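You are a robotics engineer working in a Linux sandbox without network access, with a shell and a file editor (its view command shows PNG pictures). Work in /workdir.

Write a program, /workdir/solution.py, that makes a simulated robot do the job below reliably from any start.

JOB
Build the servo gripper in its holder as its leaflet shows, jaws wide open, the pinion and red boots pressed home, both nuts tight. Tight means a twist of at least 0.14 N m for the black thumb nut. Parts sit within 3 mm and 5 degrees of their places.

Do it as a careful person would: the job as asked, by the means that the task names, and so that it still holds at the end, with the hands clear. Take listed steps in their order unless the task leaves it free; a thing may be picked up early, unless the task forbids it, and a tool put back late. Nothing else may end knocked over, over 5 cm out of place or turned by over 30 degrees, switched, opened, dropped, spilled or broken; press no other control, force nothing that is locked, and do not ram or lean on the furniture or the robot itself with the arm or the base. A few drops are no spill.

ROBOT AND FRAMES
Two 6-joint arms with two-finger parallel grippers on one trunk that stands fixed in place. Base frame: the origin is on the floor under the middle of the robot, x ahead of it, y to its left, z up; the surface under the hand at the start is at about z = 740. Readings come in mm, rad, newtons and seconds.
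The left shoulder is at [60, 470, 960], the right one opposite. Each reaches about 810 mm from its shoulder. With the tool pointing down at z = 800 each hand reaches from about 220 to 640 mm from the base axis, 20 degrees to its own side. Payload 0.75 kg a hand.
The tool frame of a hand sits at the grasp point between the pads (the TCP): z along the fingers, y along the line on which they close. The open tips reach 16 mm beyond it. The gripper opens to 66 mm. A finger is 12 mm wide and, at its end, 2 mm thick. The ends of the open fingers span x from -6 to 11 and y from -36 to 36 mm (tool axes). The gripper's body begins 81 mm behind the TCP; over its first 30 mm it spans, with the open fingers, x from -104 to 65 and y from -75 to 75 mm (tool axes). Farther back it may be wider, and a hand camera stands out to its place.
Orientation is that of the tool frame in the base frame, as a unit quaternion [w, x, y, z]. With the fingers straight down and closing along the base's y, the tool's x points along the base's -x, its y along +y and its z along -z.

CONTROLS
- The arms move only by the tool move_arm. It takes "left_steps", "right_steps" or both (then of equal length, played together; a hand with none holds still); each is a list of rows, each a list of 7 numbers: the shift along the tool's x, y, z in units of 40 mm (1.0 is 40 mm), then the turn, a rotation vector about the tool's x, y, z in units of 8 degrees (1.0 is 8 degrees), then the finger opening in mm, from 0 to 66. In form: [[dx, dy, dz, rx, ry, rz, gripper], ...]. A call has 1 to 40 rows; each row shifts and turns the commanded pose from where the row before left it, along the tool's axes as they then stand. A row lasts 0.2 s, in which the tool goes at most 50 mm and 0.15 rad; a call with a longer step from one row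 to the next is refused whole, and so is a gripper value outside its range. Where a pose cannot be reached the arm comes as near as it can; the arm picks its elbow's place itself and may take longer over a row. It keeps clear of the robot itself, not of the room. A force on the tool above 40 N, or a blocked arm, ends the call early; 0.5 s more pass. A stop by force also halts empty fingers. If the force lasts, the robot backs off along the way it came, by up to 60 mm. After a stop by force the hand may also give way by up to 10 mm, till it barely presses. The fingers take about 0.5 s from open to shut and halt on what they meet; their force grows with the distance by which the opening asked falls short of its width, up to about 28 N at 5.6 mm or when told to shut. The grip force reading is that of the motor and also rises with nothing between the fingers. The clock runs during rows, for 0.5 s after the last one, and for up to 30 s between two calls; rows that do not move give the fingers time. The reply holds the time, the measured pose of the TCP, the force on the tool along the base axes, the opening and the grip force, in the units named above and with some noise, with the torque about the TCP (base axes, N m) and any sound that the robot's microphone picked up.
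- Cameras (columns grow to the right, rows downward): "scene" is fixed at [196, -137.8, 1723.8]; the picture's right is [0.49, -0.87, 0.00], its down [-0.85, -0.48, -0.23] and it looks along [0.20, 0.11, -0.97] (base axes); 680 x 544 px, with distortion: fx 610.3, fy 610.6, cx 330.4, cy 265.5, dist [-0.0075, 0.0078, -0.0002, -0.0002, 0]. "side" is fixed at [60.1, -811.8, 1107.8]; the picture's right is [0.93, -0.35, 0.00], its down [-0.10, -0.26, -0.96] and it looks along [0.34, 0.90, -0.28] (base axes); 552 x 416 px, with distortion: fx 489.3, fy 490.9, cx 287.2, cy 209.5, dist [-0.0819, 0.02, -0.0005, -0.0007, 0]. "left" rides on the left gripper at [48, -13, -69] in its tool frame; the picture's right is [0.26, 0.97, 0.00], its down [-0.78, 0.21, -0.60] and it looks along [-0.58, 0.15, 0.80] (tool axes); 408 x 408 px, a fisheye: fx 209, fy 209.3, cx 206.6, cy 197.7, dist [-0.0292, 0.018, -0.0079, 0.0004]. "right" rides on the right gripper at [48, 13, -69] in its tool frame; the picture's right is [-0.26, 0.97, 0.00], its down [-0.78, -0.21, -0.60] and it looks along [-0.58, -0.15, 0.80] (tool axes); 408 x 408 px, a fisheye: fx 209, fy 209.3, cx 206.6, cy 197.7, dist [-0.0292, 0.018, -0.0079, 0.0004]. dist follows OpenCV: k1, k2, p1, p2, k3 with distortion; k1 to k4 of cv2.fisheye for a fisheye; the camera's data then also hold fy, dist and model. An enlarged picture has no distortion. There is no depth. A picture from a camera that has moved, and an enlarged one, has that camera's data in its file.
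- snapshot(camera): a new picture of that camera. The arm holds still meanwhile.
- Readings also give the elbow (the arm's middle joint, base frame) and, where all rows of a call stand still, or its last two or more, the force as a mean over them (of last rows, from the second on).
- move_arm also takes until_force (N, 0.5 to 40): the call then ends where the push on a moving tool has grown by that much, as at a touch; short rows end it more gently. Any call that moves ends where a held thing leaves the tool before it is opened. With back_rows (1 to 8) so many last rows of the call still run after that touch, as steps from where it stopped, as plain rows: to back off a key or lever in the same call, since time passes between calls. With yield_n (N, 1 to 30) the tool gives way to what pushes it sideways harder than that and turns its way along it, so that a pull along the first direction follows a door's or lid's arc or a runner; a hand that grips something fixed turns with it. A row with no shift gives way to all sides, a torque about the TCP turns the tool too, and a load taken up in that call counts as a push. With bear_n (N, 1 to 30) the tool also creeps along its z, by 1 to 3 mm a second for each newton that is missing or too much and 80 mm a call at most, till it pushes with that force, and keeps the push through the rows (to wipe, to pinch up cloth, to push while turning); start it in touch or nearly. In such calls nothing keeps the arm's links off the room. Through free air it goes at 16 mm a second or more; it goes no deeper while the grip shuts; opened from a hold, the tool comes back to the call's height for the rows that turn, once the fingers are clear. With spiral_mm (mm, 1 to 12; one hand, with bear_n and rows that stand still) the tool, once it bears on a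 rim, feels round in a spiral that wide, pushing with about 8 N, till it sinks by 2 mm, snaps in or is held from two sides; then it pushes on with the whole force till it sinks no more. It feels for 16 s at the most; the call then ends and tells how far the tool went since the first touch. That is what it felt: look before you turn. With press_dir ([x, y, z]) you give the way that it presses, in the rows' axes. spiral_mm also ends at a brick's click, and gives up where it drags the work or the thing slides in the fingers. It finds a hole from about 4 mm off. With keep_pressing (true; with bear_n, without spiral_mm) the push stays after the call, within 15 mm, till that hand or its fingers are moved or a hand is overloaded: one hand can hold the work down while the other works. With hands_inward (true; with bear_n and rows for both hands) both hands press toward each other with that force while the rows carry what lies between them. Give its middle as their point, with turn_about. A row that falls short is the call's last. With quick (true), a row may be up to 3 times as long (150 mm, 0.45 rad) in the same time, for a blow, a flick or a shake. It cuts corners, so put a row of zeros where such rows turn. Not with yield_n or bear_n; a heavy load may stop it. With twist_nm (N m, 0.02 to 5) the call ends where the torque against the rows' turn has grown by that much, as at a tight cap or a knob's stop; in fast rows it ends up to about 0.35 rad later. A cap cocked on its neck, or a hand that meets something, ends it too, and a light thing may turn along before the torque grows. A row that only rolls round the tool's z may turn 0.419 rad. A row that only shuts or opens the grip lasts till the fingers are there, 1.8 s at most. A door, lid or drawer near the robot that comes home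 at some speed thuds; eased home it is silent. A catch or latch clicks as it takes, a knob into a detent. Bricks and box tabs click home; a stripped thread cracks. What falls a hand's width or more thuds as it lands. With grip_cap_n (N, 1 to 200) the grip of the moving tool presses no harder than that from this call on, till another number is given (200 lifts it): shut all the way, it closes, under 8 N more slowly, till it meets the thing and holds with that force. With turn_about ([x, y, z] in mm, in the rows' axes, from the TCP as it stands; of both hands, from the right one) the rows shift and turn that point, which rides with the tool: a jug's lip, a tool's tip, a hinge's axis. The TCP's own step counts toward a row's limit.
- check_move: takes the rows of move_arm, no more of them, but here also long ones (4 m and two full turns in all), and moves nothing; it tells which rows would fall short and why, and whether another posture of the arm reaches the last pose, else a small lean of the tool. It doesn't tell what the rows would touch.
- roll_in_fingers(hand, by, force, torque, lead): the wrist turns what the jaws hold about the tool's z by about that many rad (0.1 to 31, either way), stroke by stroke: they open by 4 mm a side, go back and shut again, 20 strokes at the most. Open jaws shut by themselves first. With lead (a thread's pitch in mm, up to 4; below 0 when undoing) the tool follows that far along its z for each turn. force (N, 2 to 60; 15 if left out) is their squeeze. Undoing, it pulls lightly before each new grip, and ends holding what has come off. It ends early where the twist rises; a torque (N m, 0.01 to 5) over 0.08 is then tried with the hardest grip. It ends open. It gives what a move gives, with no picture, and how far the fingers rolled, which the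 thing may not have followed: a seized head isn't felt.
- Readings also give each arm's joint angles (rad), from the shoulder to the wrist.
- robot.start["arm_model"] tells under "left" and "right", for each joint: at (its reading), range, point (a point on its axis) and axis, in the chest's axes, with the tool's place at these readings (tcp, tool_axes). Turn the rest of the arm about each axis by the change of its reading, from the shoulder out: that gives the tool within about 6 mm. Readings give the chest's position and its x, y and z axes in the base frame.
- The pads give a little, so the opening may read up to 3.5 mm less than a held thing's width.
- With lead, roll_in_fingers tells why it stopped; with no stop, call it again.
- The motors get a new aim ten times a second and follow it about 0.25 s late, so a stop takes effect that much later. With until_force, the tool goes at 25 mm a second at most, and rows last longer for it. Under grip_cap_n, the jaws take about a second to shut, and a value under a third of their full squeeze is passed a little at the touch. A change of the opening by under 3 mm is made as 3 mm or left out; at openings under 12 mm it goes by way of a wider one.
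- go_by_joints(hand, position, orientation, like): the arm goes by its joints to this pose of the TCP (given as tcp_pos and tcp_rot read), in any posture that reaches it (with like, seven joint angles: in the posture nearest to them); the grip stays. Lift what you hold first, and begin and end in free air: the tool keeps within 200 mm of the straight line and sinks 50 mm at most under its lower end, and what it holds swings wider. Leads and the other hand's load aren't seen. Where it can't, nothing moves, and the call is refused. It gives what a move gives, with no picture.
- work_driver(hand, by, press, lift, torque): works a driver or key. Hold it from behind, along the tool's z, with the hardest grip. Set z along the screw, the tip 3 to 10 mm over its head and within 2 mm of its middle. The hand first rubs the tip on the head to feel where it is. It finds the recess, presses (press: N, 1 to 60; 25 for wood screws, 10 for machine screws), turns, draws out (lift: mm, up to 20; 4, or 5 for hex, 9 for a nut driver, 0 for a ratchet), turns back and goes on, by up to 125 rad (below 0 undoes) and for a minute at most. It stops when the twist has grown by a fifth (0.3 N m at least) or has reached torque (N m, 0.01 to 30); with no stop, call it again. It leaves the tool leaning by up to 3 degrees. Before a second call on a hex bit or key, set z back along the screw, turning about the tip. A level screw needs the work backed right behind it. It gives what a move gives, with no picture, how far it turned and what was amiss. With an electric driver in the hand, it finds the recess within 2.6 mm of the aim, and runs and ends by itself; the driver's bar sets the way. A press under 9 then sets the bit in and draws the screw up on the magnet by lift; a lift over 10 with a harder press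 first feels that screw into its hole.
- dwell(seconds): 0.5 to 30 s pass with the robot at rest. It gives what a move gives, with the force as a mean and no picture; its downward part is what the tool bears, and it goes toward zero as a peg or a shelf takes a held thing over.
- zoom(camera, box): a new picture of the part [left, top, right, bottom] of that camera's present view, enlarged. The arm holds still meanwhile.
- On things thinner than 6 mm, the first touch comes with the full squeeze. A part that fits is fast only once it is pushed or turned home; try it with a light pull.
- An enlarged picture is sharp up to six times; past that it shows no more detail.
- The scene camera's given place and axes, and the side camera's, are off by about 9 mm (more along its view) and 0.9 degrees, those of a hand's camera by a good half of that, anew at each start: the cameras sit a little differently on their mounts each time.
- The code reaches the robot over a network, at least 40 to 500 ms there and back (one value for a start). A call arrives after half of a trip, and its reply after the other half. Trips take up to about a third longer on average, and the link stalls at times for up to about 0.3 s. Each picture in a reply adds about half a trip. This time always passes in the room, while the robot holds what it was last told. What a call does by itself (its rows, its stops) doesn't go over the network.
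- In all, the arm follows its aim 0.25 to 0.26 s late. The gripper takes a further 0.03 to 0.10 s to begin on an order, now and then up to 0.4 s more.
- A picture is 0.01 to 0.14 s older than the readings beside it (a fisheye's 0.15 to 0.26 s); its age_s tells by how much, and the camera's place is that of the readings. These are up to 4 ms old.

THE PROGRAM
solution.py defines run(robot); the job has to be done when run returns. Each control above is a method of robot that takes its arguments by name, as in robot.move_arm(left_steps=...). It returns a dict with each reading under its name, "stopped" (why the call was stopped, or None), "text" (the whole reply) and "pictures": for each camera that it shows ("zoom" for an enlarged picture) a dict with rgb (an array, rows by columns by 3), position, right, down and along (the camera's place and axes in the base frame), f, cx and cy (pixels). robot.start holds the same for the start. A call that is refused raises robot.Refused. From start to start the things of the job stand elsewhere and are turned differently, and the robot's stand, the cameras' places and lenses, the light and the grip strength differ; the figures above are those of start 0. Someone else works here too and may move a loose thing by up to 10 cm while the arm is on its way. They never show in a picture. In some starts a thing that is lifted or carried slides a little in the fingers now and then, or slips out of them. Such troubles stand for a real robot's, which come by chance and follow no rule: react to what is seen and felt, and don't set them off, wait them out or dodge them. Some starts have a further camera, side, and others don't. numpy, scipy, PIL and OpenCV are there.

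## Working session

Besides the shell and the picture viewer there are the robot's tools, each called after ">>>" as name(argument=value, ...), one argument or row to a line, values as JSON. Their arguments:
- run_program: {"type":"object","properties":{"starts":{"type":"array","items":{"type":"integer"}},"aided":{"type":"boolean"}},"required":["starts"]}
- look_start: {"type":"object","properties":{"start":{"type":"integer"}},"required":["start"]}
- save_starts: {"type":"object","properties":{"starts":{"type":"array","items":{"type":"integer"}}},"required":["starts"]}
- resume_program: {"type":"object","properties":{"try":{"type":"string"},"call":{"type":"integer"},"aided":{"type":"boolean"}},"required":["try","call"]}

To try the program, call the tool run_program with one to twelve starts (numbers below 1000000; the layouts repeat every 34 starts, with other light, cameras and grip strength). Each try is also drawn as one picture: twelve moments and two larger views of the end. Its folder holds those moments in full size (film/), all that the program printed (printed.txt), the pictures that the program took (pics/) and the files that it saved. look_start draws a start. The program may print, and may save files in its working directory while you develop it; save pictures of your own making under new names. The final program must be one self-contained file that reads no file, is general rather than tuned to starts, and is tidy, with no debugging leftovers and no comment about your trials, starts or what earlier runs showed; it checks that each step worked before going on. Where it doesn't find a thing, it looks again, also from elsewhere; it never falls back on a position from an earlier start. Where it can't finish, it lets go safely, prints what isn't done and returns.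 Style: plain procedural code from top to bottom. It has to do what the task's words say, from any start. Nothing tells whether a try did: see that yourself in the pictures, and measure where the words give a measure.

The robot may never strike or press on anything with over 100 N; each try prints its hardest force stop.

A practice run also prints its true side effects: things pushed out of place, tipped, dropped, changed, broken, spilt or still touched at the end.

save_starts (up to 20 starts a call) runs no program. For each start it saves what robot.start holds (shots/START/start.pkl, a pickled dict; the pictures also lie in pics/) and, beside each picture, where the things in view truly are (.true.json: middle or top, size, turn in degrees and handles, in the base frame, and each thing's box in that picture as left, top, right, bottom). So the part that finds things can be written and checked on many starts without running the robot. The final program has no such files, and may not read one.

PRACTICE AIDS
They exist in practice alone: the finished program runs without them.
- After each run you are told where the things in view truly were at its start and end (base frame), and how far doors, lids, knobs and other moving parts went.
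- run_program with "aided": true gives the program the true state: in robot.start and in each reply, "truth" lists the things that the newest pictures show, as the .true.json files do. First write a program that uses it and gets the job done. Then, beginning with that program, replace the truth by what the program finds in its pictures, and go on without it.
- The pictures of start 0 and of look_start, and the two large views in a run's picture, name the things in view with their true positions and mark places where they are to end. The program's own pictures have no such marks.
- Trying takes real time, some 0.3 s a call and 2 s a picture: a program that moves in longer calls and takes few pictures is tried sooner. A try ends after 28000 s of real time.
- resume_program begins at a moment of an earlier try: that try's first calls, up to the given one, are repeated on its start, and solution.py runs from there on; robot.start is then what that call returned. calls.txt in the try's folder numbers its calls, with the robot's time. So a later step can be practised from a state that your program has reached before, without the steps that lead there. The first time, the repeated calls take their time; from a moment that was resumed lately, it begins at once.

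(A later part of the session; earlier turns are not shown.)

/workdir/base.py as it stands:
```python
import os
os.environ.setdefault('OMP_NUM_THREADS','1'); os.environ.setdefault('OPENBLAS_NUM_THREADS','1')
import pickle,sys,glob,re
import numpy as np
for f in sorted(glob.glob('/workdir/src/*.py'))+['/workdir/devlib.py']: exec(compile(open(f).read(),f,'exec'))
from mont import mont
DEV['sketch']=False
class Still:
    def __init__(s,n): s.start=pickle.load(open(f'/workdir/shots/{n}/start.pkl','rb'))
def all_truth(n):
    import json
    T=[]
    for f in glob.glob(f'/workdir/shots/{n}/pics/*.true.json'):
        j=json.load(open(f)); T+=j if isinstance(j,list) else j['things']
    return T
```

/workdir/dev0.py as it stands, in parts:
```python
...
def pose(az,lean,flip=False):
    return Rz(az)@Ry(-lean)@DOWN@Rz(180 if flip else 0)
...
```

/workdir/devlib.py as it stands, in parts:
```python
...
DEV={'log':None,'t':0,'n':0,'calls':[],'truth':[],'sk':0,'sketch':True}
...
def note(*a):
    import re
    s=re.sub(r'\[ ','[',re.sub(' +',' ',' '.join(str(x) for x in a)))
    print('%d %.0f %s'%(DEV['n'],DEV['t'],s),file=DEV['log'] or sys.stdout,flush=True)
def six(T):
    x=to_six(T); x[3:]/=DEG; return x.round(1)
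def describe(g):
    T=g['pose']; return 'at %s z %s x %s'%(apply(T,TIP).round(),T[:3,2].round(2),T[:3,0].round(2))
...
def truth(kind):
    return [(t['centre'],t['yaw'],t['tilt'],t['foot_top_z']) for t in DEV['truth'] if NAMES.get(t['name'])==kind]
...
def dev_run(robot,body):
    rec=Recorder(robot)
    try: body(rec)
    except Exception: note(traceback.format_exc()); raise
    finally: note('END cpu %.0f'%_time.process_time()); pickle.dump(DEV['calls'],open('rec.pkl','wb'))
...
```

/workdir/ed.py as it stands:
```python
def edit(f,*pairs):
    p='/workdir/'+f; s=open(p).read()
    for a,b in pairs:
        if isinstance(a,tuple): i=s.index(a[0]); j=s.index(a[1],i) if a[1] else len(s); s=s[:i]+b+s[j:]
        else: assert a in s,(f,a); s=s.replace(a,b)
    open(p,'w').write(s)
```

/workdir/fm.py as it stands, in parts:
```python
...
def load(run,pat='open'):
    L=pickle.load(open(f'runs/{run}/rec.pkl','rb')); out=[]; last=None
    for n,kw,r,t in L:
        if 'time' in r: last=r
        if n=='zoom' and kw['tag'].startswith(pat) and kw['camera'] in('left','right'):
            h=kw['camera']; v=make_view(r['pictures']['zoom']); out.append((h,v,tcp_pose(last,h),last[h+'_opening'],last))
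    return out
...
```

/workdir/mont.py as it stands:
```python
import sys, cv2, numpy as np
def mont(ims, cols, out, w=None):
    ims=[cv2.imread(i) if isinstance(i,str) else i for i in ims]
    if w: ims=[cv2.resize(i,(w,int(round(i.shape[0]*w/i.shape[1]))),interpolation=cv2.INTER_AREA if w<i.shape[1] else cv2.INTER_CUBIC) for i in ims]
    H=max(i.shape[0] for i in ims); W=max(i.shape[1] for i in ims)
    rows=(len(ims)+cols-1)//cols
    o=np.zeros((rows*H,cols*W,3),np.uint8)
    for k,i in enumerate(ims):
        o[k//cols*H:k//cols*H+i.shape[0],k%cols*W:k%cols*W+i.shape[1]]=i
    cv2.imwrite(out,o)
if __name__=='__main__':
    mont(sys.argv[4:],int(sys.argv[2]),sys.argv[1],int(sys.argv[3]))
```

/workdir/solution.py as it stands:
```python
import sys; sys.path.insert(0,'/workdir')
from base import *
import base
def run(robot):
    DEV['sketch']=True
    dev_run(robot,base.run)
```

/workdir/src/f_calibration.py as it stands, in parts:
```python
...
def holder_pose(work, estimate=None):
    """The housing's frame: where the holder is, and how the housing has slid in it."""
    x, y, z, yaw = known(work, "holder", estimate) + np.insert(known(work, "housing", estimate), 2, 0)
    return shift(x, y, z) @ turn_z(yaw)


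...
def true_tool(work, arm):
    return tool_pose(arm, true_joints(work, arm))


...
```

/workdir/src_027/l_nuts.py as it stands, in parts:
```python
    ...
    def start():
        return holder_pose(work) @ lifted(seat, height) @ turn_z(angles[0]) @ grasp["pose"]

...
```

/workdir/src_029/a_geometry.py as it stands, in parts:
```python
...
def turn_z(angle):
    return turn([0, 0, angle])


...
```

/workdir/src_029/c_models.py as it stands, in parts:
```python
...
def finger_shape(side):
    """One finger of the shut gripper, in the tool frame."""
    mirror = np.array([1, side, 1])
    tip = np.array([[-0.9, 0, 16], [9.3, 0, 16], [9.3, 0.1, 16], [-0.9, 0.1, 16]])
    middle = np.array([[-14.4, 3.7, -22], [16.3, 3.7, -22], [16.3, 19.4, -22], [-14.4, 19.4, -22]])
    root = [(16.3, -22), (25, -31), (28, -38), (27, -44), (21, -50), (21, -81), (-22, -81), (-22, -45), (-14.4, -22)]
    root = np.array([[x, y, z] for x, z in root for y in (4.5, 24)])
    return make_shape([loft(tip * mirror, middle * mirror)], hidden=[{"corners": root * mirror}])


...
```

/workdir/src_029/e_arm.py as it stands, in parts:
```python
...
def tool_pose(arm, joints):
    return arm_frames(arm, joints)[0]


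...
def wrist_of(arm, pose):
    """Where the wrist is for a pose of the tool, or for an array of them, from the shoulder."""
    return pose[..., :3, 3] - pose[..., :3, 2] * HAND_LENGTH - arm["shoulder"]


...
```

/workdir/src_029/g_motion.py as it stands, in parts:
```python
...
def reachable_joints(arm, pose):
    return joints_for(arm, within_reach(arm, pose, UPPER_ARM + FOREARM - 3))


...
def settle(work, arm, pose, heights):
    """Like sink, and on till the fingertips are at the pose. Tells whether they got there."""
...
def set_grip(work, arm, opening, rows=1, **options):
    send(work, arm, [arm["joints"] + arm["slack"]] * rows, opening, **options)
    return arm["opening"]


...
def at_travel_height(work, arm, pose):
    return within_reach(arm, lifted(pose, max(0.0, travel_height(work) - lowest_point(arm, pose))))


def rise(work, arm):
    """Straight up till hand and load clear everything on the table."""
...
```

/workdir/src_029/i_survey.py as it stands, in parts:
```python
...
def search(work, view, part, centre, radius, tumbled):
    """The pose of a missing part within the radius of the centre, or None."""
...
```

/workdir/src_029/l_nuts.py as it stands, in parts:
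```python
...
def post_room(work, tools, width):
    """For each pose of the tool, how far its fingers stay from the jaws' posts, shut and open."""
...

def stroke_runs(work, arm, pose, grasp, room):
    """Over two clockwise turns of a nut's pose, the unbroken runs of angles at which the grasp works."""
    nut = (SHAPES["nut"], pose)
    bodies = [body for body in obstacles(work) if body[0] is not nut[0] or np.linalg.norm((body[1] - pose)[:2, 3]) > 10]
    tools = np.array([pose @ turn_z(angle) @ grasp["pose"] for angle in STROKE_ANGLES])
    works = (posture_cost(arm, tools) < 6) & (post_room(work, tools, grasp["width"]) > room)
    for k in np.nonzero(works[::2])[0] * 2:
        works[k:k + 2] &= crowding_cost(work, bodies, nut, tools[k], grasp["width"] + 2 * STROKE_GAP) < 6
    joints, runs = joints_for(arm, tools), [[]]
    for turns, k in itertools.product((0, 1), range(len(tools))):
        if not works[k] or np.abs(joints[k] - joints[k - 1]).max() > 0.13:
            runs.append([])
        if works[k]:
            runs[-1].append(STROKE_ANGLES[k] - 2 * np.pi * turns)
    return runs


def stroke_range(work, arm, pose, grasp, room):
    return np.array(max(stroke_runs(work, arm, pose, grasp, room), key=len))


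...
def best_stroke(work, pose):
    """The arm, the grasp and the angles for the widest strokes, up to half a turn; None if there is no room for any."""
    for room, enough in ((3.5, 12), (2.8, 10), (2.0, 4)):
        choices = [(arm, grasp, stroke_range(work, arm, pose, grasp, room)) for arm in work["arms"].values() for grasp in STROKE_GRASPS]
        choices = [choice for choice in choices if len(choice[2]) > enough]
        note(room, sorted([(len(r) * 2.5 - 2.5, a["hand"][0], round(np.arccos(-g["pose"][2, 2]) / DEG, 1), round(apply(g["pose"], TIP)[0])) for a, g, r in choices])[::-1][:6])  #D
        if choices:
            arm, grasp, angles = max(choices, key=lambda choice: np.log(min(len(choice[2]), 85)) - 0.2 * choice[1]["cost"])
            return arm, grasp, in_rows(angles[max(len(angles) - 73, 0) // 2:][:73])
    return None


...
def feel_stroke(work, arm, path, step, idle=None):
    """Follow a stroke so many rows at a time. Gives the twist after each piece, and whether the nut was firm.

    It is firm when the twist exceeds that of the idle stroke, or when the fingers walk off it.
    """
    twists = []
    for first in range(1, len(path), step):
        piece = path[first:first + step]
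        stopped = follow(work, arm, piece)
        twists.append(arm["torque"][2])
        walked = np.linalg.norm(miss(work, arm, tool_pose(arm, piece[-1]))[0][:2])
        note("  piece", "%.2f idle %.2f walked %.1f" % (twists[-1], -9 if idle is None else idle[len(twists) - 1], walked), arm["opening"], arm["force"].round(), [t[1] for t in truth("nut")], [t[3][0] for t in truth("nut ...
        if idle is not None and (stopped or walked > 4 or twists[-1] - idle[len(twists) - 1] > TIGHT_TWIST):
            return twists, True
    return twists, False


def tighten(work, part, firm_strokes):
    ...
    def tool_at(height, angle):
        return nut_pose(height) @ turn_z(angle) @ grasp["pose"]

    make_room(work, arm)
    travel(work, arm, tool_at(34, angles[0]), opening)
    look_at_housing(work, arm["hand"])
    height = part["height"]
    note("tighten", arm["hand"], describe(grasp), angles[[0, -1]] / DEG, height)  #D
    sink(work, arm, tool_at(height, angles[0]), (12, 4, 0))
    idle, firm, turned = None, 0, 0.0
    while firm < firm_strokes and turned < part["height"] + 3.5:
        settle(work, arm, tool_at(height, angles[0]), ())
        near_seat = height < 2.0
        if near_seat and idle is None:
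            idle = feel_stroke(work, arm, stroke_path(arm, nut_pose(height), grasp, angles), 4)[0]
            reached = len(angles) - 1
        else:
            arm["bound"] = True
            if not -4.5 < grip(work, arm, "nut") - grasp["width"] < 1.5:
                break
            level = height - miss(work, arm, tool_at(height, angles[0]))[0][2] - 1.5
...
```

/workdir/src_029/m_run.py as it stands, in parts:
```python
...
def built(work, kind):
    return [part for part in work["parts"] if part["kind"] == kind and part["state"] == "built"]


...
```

View /workdir/v/a.png

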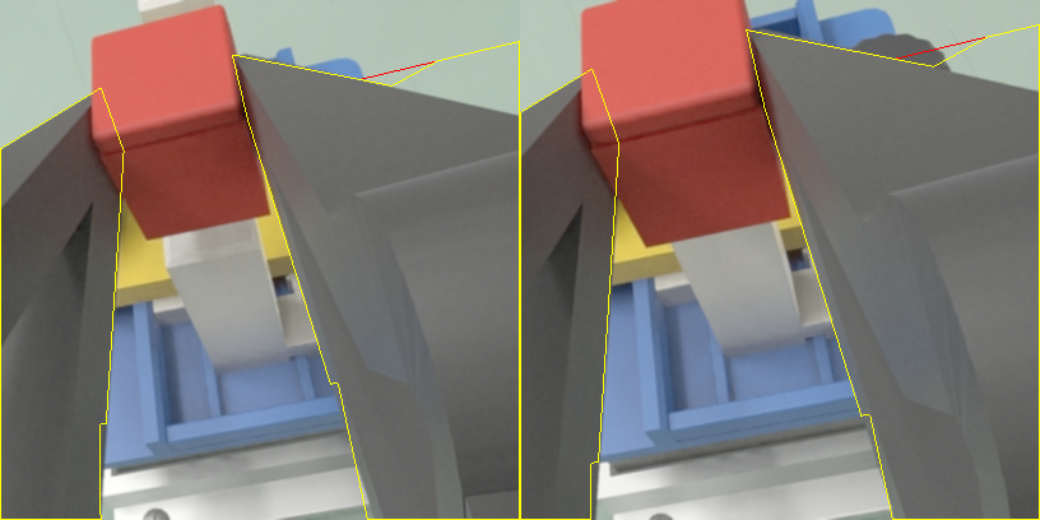

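```bash
cd /workdir && python3 - <<'E'
from ed import edit
edit('src/c_models.py',('root = np.array([[x, y, z] for x, z in root for y in (4.5, 24)])','root = np.array([[min(x, most), y, z] for x, z in root for y, most in ((4.5, 19), (15, 28), (24, 28))])'))
edit('src/l_nuts.py',
 ('def stroke_runs(work, arm, pose, grasp, room):','def stroke_runs(work, arm, pose, grasp, room, reach=np.inf):'),
 ('''(post_room(work, tools, grasp["width"]) > room)
''','''(post_room(work, tools, grasp["width"]) > room)
    works &= np.linalg.norm(wrist_of(arm, tools), axis=1) < reach
'''),
 ('''def stroke_range(work, arm, pose, grasp, room):
    return np.array(max(stroke_runs(work, arm, pose, grasp, room), key=len))''','''def stroke_range(work, arm, pose, grasp, room, reach=np.inf):
    return np.array(max(stroke_runs(work, arm, pose, grasp, room, reach), key=len))'''),
 ('for room, enough in ((3.5, 12), (2.8, 10), (2.0, 4)):','for room, reach, enough in ((3.5, 590, 12), (2.5, 592, 10), (1.2, 593, 7), (0.5, 595, 5), (0.5, np.inf, 3)):'),
 ('stroke_range(work, arm, pose, grasp, room)) for arm','stroke_range(work, arm, pose, grasp, room, reach)) for arm'),
)
E
cat > t51.py <<'E'
from base import *
import time,base
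work=pickle.load(open(f'runs/029_start19/state_1512.pkl','rb'))
work['estimate']=np.append(work['estimate'],[0,0,0])
work['parts']=[p for p in work['parts'] if p['state']=='built']; work['fixtures']=[]; work['leaflet']=np.inf
base.note=lambda *a:None
x0=work['estimate'][:2].copy()
for xy in ((485,-5),(535,-5),(535,45),(580,-5),(582.2,-4.4),(585,-5),(590,-5),(585,-55),(585,45),(585,95)):
  work['estimate'][:2]=xy
  for f in (max,min)[:1+(xy in((485,-5),(585,-5)))]:
    part=f(built(work,'nut'),key=lambda p:(holder_pose(work)@p['seat'])[0,3]); pose=holder_pose(work)@part['seat']
    t=time.time(); r=best_stroke(work,pose)
    if r is None: print(xy,None); continue
    arm,g,A=r; T=np.array([pose@turn_z(a)@g['pose'] for a in A]); re=np.linalg.norm(wrist_of(arm,T),axis=1)
    print(xy,f.__name__,arm['hand'],describe(g),'%.0f deg'%((A[0]-A[-1])/DEG),'reach %.0f..%.0f'%(re.min(),re.max()),'room',post_room(work,T,21.4).round(1)[::1+len(A)//5],'%.1fs'%(time.time()-t),flush=True)
E
python3 t51.py
```

```text
(485, -5) max right at [ 0.  0. 11.] z [ 0.5   0.   -0.87] x [-0.87  0.   -0.5 ] 82 deg reach 550..588 room [ 4.8  8.7 13.1  6.1] 1.2s
(485, -5) min right at [ 0.  0. 11.] z [ 0.34  0.   -0.94] x [-0.94  0.   -0.34] 135 deg reach 542..588 room [14.  10.9  7.4 15.3 18.2] 2.1s
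(535, -5) max right at [ 2.  0. 14.] z [ 0.57  0.   -0.82] x [-0.82  0.   -0.57] 55 deg reach 572..588 room [ 7.4 12.9 11.8  5.7  4. ] 0.9s
(535, 45) max left at [ 0.  0. 11.] z [ 0.5   0.   -0.87] x [-0.87  0.   -0.5 ] 70 deg reach 560..588 room [ 3.8  7.5 13.2  7.6] 0.9s
(580, -5) max right at [ 2.  0. 14.] z [ 0.71  0.   -0.71] x [-0.71  0.   -0.71] 27 deg reach 576..592 room [ 1.5 10.4  1.7] 2.2s
(582.2, -4.4) max right at [ 2.  0. 14.] z [ 0.71  0.   -0.71] x [-0.71  0.   -0.71] 25 deg reach 578..591 room [3.  9.9 1.7] 2.3s
(585, -5) max right at [ 2.  0. 14.] z [ 0.71  0.   -0.71] x [-0.71  0.   -0.71] 22 deg reach 580..590 room [ 4.9 10.1  6.5  1.7] 2.2s
(585, -5) min right at [ 0.  0. 12.] z [ 0.64  0.   -0.77] x [-0.77  0.   -0.64] 60 deg reach 543..587 room [ 4.6 11.8 18.  19.  21.4] 1.3s
(590, -5) max right at [ 0.  0. 12.] z [ 0.71  0.   -0.71] x [-0.71  0.   -0.71] 17 deg reach 581..593 room [2.7 6.9 6.6 2.7] 2.3s
(585, -55) max right at [ 2.  0. 14.] z [ 0.57  0.   -0.82] x [-0.82  0.   -0.57] 45 deg reach 579..590 room [12.1 12.   6.1  4. ] 0.8s
(585, 45) max left at [ 2.  0. 14.] z [ 0.61  0.   -0.79] x [-0.79  0.   -0.61] 32 deg reach 576..588 room [ 3.7  8.9 12. ] 0.8s
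(585, 95) max left at [ 0.  0. 11.] z [ 0.5   0.   -0.87] x [-0.87  0.   -0.5 ] 57 deg reach 569..589 room [ 3.8  6.  11.1 13.2  9.4] 0.9s
```

```bash
cd /workdir && cat t46.py; python3 t46.py 029_start19 029_start4 2>&1 | cut -c1-600 | tail -30; sed -n '907,976p' runs/029_start19/log.txt | grep -E "piece" | cut -c1-110 | tail -32
```

```text
import pickle,sys,numpy as np
for run in sys.argv[1:]:
    C=pickle.load(open(f'runs/{run}/rec.pkl','rb'))
    first=None; last=None; out=[]
    for i,(n,kw,r) in enumerate(C):
        T=[t for t in r.get('truth',[]) if 'thumb nut' in t['name'] and abs(t['foot_top_z'][0]-806.5)<2]
        if first is None and T and T[0]['foot_top_z'][0]==806: first=np.array(T[0]['centre'][:2])
        if first is None: continue
        A=[t for t in T if np.linalg.norm(t['centre'][:2]-first)<8]; B=[t for t in T if np.linalg.norm(t['centre'][:2]-first)>8]
        if A and A[0]['yaw']!=last:
            last=A[0]['yaw']; out.append('%d(%.0fs):%d%s'%(i,r.get('time',0),last,'/%d@%d'%(B[0]['yaw'],B[0]['foot_top_z'][0]) if B else ''))
    print(run,' '.join(out)); print()
029_start19 1047(1233s):88 1053(1239s):89 1054(1241s):66 1057(1244s):67 1058(1245s):44 1059(1246s):45 1062(1250s):22 1064(1252s):23 1069(1258s):0 1073(1262s):-23 1075(1264s):-22 1099(1290s):-45 1103(1295s):-67 1104(1296s):-68 1106(1298s):-67 1108(1301s):-90 1109(1302s):-89 1112(1306s):-111 1113(1307s):-112 1115(1309s):-85 1117(1311s):-84 1119(1313s):-82 1135(1330s):-83 1139(1334s):-76 1162(1359s):-98 1168(1366s):-120 1169(1367s):-123 1173(1372s):-146 1178(1377s):-168 1179(1378s):-169 1181(1380s):-168 1185(1384s):177 1192(1391s):158 1200(1400s):142 1202(1402s):143 1207(1408s):136 1211(1412s):13

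029_start4 626(1050s):-26 627(1053s):-25 631(1058s):-53 632(1060s):-81 633(1061s):-88 638(1068s):-89 639(1070s):-117 640(1072s):-145 641(1073s):-152 648(1084s):180 649(1085s):152 650(1086s):145 653(1092s):146 654(1094s):118 655(1095s):90 656(1096s):85 660(1104s):58 661(1106s):37 662(1106s):32 664(1110s):33 665(1112s):34 666(1114s):21 667(1115s):22 670(1120s):14 671(1121s):15 679(1133s):16 713(1188s):17 715(1194s):20 718(0s):21 719(1199s):22 721(1202s):23 723(1206s):24 730(1218s):25 737(1230s):26 739(1235s):27 742(1239s):28 746(1250s):29 755(1276s):30 767(1310s):31 783(1344s):32 793(1371s):33/9

1155 1352  piece 0.02 idle -9.00 walked 3.2 30.0 [-18. -16. 1.] [-76.0, 36.0] [806.0, 740.0]
1162 1359  piece 0.09 idle 0.02 walked 0.7 20.3 [-19. -17. 5.] [-98.0, 36.0] [806.0, 740.0]
1168 1366  piece 0.01 idle 0.02 walked 1.4 20.1 [-7. -7. 3.] [-120.0, 36.0] [806.0, 740.0]
1173 1372  piece 0.05 idle 0.02 walked 0.4 19.9 [-16. -15. 2.] [-146.0, 36.0] [806.0, 740.0]
1178 1377  piece 0.06 idle 0.02 walked 1.5 19.9 [-14. -13. 2.] [-168.0, 36.0] [806.0, 740.0]
1185 1384  piece 0.07 idle 0.02 walked 1.2 19.9 [-19. -18. 1.] [177.0, 36.0] [806.0, 740.0]
1192 1391  piece 0.16 idle 0.02 walked 1.3 19.9 [-5. -5. 0.] [158.0, 36.0] [806.0, 740.0]
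1200 1400  piece 0.15 idle 0.02 walked 1.6 19.9 [-15. -15. 3.] [142.0, 36.0] [806.0, 740.0]
1207 1408  piece 0.22 idle 0.02 walked 1.0 20.5 [-17. -16. 3.] [136.0, 36.0] [806.0, 740.0]
1212 1413  piece 0.16 idle 0.02 walked 2.3 20.3 [-10. -10. 1.] [130.0, 36.0] [806.0, 740.0]
1216 1418  piece 0.19 idle 0.02 walked 1.6 20.3 [-7. -8. 1.] [123.0, 36.0] [806.0, 740.0]
1221 1423  piece 0.23 idle 0.02 walked 1.4 20.3 [-8. -9. 2.] [118.0, 36.0] [806.0, 740.0]
1228 1430  piece 0.13 idle 0.02 walked 0.6 20.1 [-18. -15. 1.] [115.0, 36.0] [806.0, 740.0]
1233 1436  piece 0.23 idle 0.02 walked 0.6 20.3 [-18. -16. 1.] [114.0, 36.0] [806.0, 740.0]
1240 1443  piece 0.10 idle 0.02 walked 0.2 20.5 [-18. -16. 0.] [116.0, 36.0] [806.0, 740.0]
1244 1448  piece 0.17 idle 0.02 walked 1.9 19.9 [-15. -15. 2.] [111.0, 36.0] [806.0, 740.0]
1248 1452  piece 0.21 idle 0.02 walked 1.4 20.1 [-19. -18. 4.] [109.0, 36.0] [806.0, 740.0]
1252 1457  piece 0.19 idle 0.02 walked 1.6 19.9 [-17. -17. 3.] [109.0, 36.0] [806.0, 740.0]
```

```bash
cd /workdir && cat > t58.py <<'E'
import pickle,sys,numpy as np
for run in sys.argv[1:]:
    C=pickle.load(open(f'runs/{run}/rec.pkl','rb')); t=0; tr={}
    for i,(n,kw,r) in enumerate(C):
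        t=r.get('time',t) or t
        for x in r.get('truth',[]):
            if 'thumb nut' in x['name'] and abs(x['foot_top_z'][0]-806.5)<1.6:
                H=[h for h in r['truth'] if h['name']=='gripper housing']
                if H: tr.setdefault(x['centre'][0]>H[0]['centre'][0],[]).append((t,x['yaw']-H[0]['yaw']))
    for far,v in tr.items():
        v=np.array(v,float); a=np.rad2deg(np.unwrap(np.deg2rad(v[:,1]))); k=np.argmin(a); a-=a[k]
        pts=[]; last=None
        for tt,aa in zip(v[:,0],a):
            if aa<100 and (last is None or abs(aa-last)>=4): pts.append('%d:%d'%(tt,aa)); last=aa
        print(run[4:],'far' if far else 'near',' '.join(pts),'END %d:%d'%(v[-1,0],a[-1]))
E
python3 t58.py 029_start19 029_start4 029_start5 029_start12 029_start18
```

```text
start19 far 1376:83 1384:68 1391:50 1399:34 1407:28 1412:22 1417:15 1423:10 1435:6 1452:0 1454:6 1456:1 1458:7 1474:15 1508:19 1570:23 1613:27 1691:31 1743:35 1759:40 1795:44 1988:40 END 2200:40
start19 near 1796:99 1798:69 1804:41 1805:14 1811:3 END 2200:0
start4 far 1095:75 1096:70 1103:43 1105:22 1107:17 1113:7 1119:0 1194:5 1217:10 1276:15 1472:20 END 1728:20
start4 near 1467:87 1477:55 1479:27 1487:8 1493:0 END 1728:0
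start5 far 717:92 718:64 720:34 730:16 731:3 735:10 739:0 794:4 911:8 END 1225:10
start5 near 985:94 986:64 988:35 989:10 1001:4 1009:0 END 1225:0
start12 far 775:88 776:58 778:32 786:13 791:0 794:4 809:8 1041:12 END 1344:11
start12 near 1044:98 1045:69 1047:39 1048:15 1058:4 1163:0 END 1344:1
start18 far 1251:96 1253:70 1254:55 1264:42 1272:29 1274:19 1281:13 1283:7 1289:12 1291:7 1316:12 1324:6 1337:0 1378:5 1456:10 1493:19 1501:23 1524:29 END 1858:30
start18 near 1603:97 1604:90 1613:60 1615:30 1621:11 1627:1 END 1858:1
```

```bash
cd /workdir && cat > t59.py <<'E'
import re,glob,sys,numpy as np
for f in sorted(glob.glob('runs/%s_start*/log.txt'%sys.argv[1]),key=lambda s:int(re.search(r'start(\d+)',s)[1])):
    L=open(f).read().split('\n'); out=[]
    for l in L:
        if ' tighten ' in l: cur=[]; out.append((re.search(r'z \[.*?(-?[\d.]+) ?\]',l)[1],cur))
        m=re.search(r'piece (-?[\d.]+) idle (-?[\d.]+) walked ([\d.]+) ([\d.]+) \[.*?\] (\[.*?\]) (\[.*?\])',l)
        if m: cur.append((float(m[1])-float(m[2]) if float(m[2])>-8 else None,eval(m[5])))
    for k,(z,c) in enumerate(out):
        if len(out)>5 and k<len(out)-4: continue
        n=min(len(x[1]) for x in c) if c else 0
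        if not n: continue
        Y=np.rad2deg(np.unwrap(np.deg2rad([x[1][:n] for x in c]),axis=0)); j=np.argmax(np.ptp(Y,axis=0)); a=Y[:,j]-Y[-1,j]
        print(f[9:-8],z,' '.join('%d:%.2f'%(aa,x[0]) for aa,x in zip(a,c) if x[0] is not None and aa<125))
E
python3 t59.py 029
```

```text
start4 -0.82 104:0.03 76:-0.01 71:0.08 44:0.13 23:0.12 18:0.15 7:0.16 0:0.21
start4 -0.89 109:-0.01 86:0.08 56:-0.01 28:0.15 8:0.25 0:0.17
start4 -0.82 1:0.16 0:0.20
start5 -1. 124:0.02 93:0.02 64:0.05 35:0.15 16:0.12 3:0.21 0:0.24
start5 -1. 95:-0.03 65:0.00 36:0.11 10:0.23 4:0.14 2:0.31 0:0.16
start5 -1. 0:0.26 0:0.19
start6 -0.91 99:0.03 78:-0.02 50:0.08 35:0.14 23:0.15 14:0.10 9:0.10 6:0.12 5:0.21 3:0.15 2:0.07 0:0.26
start6 -0.94 98:0.04 69:0.02 47:0.00 20:0.08 3:0.19 0:0.21 0:0.15
start6 -0.87 1:0.16 0:0.16
start7 -0.87 106:0.02 78:0.07 52:0.08 34:0.12 20:0.24 8:0.22 0:0.18
start7 -0.94 121:0.01 92:0.01 61:0.01 34:0.15 12:0.24 0:0.27
start7 -0.87 0:0.24 0:0.22
start8 -0.94 113:0.07 86:0.10 58:0.11 32:0.14 17:0.10 6:0.15 4:0.26 0:0.17
start8 -1. 113:0.02 83:0.06 53:0.08 24:0.21 6:0.34 0:0.25
start8 -0.94 1:0.25 0:0.24
start11 -0.94 91:0.05 63:0.07 39:0.11 27:0.18 20:0.10 14:0.10 9:0.11 4:0.04 3:0.24 6:0.14 0:0.23
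start11 -1. 98:0.03 68:0.02 38:0.07 10:0.23 2:0.06 1:0.28 0:0.10 0:0.23
start11 -0.94 0:0.15 0:0.17
start12 -0.94 118:0.02 88:-0.03 58:0.10 32:0.15 12:0.22 0:0.25
start12 -1. 98:0.04 67:0.01 37:0.11 13:0.21 3:0.22 0:0.28
start12 -0.94 0:0.21 0:0.26
start13 -0.94 122:0.03 93:0.10 65:0.00 52:0.09 34:0.11 20:0.21 9:0.17 3:0.08 0:0.16
start13 -1. 116:0.00 85:0.00 56:-0.02 29:0.11 9:0.19 1:0.18 0:0.20
start13 -0.94 1:0.23 0:0.14 0:0.23
start15 -0.94 110:-0.04 81:0.01 58:0.10 39:0.18 28:0.06 18:0.13 12:0.11 6:0.09 5:0.15 2:0.06 1:0.11 0:0.18
start15 -1. 115:0.04 86:0.06 56:0.01 27:0.13 2:0.15 1:0.24 0:0.27
start15 -0.94 1:0.10 1:0.08 0:0.25 1:0.13 1:0.12 0:0.27
start16 -0.87 113:0.01 91:0.02 63:0.06 38:0.13 23:0.14 12:0.18 6:0.17 0:0.20
start16 -0.94 117:0.01 88:0.11 59:0.01 29:0.09 6:0.24 1:0.14 0:0.16 0:0.17
start16 -0.91 0:0.22 0:0.19
start18 -0.91 117:-0.03 90:0.04 64:0.09 48:0.08 35:0.18 22:0.13 12:0.21 6:0.06 0:0.03 -2:0.05 0:0.22
start18 -0.91 6:0.23 2:0.19 0:0.22
start18 -0.94 97:0.02 90:0.03 60:-0.01 29:0.17 9:0.17 0:0.21
start18 -0.91 0:0.21 0:0.15
start19 -0.77 105:0.03 83:0.04 68:0.05 49:0.14 33:0.13 27:0.20 21:0.14 13:0.17 9:0.21 5:0.11 5:0.21 7:0.08 2:0.15 0:0.19 0:0.17
start19 -0.87 100:0.08 70:0.03 41:0.13 14:0.26 3:0.19 0:0.18
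start19 -0.77 3:0.21 3:0.08 2:0.13 2:0.13 2:0.14 2:0.00 2:0.12 2:0.19 1:0.06 1:0.05 1:0.09 1:0.10 1:0.07 1:0.11 1:0.12 0:0.09 0:0.19 0:0.14
start19 -0.77 1:0.10 1:0.17 1:0.09 1:0.22 0:0.17
```

```bash
cd /workdir && python3 - <<'E'
from ed import edit
edit('src/l_nuts.py',
 ('''        settle(work, arm, tool_at(height, angles[0]), ())
        near_seat''','''        if not any(settle(work, arm, tool_at(height, angles[0]), ()) for _ in range(3)):
            break
        near_seat'''),
 ('''[t[3][0] for t in truth("nut")])  #D''','''[t[3][0] for t in truth("nut")], [t[0][1] for t in truth("rack")])  #D'''),
)
E
sed -i 's/(\\\[.\*?\\\]) (\\\[.\*?\\\])/(\\[.*?\\]) (\\[.*?\\])/' t59.py; timeout 500 python3 fake.py 14; grep -E "STEP|FAILED|END|Error|SHORT" /tmp/fake/log.txt | cut -c1-100 | head -20
```

```text
The gripper is built.
66 95 STEP servo [([360.0, 112.0, 761.0], 131.0, 0, [740.0, 782.0]), ([360.0, 112.0, 761.0], 131.0, 
102 133 STEP plate [([572.0, 236.0, 746.0], -72.0, 0, [740.0, 752.0]), ([572.0, 236.0, 746.0], -72.0
139 172 STEP pinion [([593.0, -17.0, 752.0], -53.0, 0, [740.0, 765.0]), ([593.0, -17.0, 752.0], -53.
178 218 STEP rack [([386.0, 210.0, 765.0], 66.0, 0, [740.0, 790.0]), ([309.0, 242.0, 765.0], -158.0,
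216 254 STEP rack [([386.0, 210.0, 765.0], 66.0, 0, [740.0, 790.0]), ([309.0, 242.0, 765.0], -158.0,
252 293 STEP cover [([314.0, -43.0, 744.0], -63.0, 0, [740.0, 748.0]), ([314.0, -43.0, 744.0], -63.0
368 511 STEP nut [([403.0, -60.0, 748.0], -95.0, 0, [740.0, 756.0]), ([304.0, 183.0, 748.0], -126.0,
482 741 STEP nut [([403.0, -60.0, 748.0], -95.0, 0, [740.0, 756.0]), ([304.0, 183.0, 748.0], -126.0,
575 867 STEP boot [([276.0, 82.0, 749.0], 151.0, 90, [740.0, 759.0]), ([529.0, -28.0, 749.0], 174.0,
657 967 STEP boot [([276.0, 82.0, 749.0], 151.0, 90, [740.0, 759.0]), ([529.0, -28.0, 749.0], 174.0,
662 971 END cpu 28
```

```bash
cd /workdir && ls runs | cut -d_ -f1 | sort | uniq -c | tail -9 | tr '\n' ';'; echo; grep -H "SLIPPED" runs/02[2-9]_start*/log.txt | cut -c6-200
```

```text
      1 022;      2 023;      1 024;      4 025;      5 026;      1 027;      6 028;     12 029;      1 030;
026_start3/log.txt:102 119 SLIPPED servo [([535.0, 85.0, 769.0], -90.0, 0, [748.0, 790.0])]
026_start9/log.txt:77 116 SLIPPED servo [([515.0, -158.0, 765.0], -142.0, 14, [738.0, 793.0])]
028_start14/log.txt:279 337 SLIPPED cover 0.0 [([345.0, -35.0, 744.0], -92.0, 0, [740.0, 748.0])]
028_start14/log.txt:776 1174 SLIPPED boot 18.7 [([486.0, 54.0, 831.0], 91.0, 0, [819.0, 843.0]), ([302.0, 98.0, 750.0], -141.0, 90, [740.0, 759.0])]
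029_start6/log.txt:365 586 SLIPPED cover 0.0 [([337.0, 77.0, 744.0], 23.0, 180, [740.0, 748.0])]
```

```bash
cd /workdir && cat > stress.py <<'E'
import sys; sys.path.insert(0,'/workdir')
from base import *
import base
def run(robot):
    DEV['sketch']=True
    n=int(re.findall(r'\d+',os.getcwd())[-1]); rng=np.random.default_rng(n+SEED); note('START',n,os.getcwd())
    if n%34 not in REAL:
        base.tighten=lambda *a: True
        plain=base.travel
        def travel(work,arm,pose,grip=None):
            part=arm['holds']
            if part and 'drop' not in part:
                part['drop']=rng.random()<CHANCE[part['kind']]
                if part['drop']:
                    share=rng.uniform(0,.85); rise(work,arm); a=true_tool(work,arm); b=at_travel_height(work,arm,pose)
                    qa,qb=reachable_joints(arm,a),reachable_joints(arm,b)
                    plain(work,arm,at_travel_height(work,arm,tool_pose(arm,qa+share*(qb-qa))))
                    note('DROP',part['kind'],'share %.2f'%share,six(true_tool(work,arm)))
                    set_grip(work,arm,min(arm['width']+5,66),3,grip_cap_n=200); set_grip(work,arm,0,4)
            return plain(work,arm,pose,grip)
        base.travel=travel
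        step=base.do_step
        def do_step(work,kind,seat):
            if not step(work,kind,seat):
                note('GAVE UP',kind,truth(kind))
                return kind in('pinion','nut','boot')
            return True
        base.do_step=do_step
        base.TRIES_PER_STEP=8
    dev_run(robot,base.run)
SEED=0; REAL=(19,)
CHANCE=dict(servo=.6,plate=.25,pinion=.7,rack=.5,cover=.3,nut=.6,boot=.5)
E
cp stress.py solution.py
```

```text
(no output)
```

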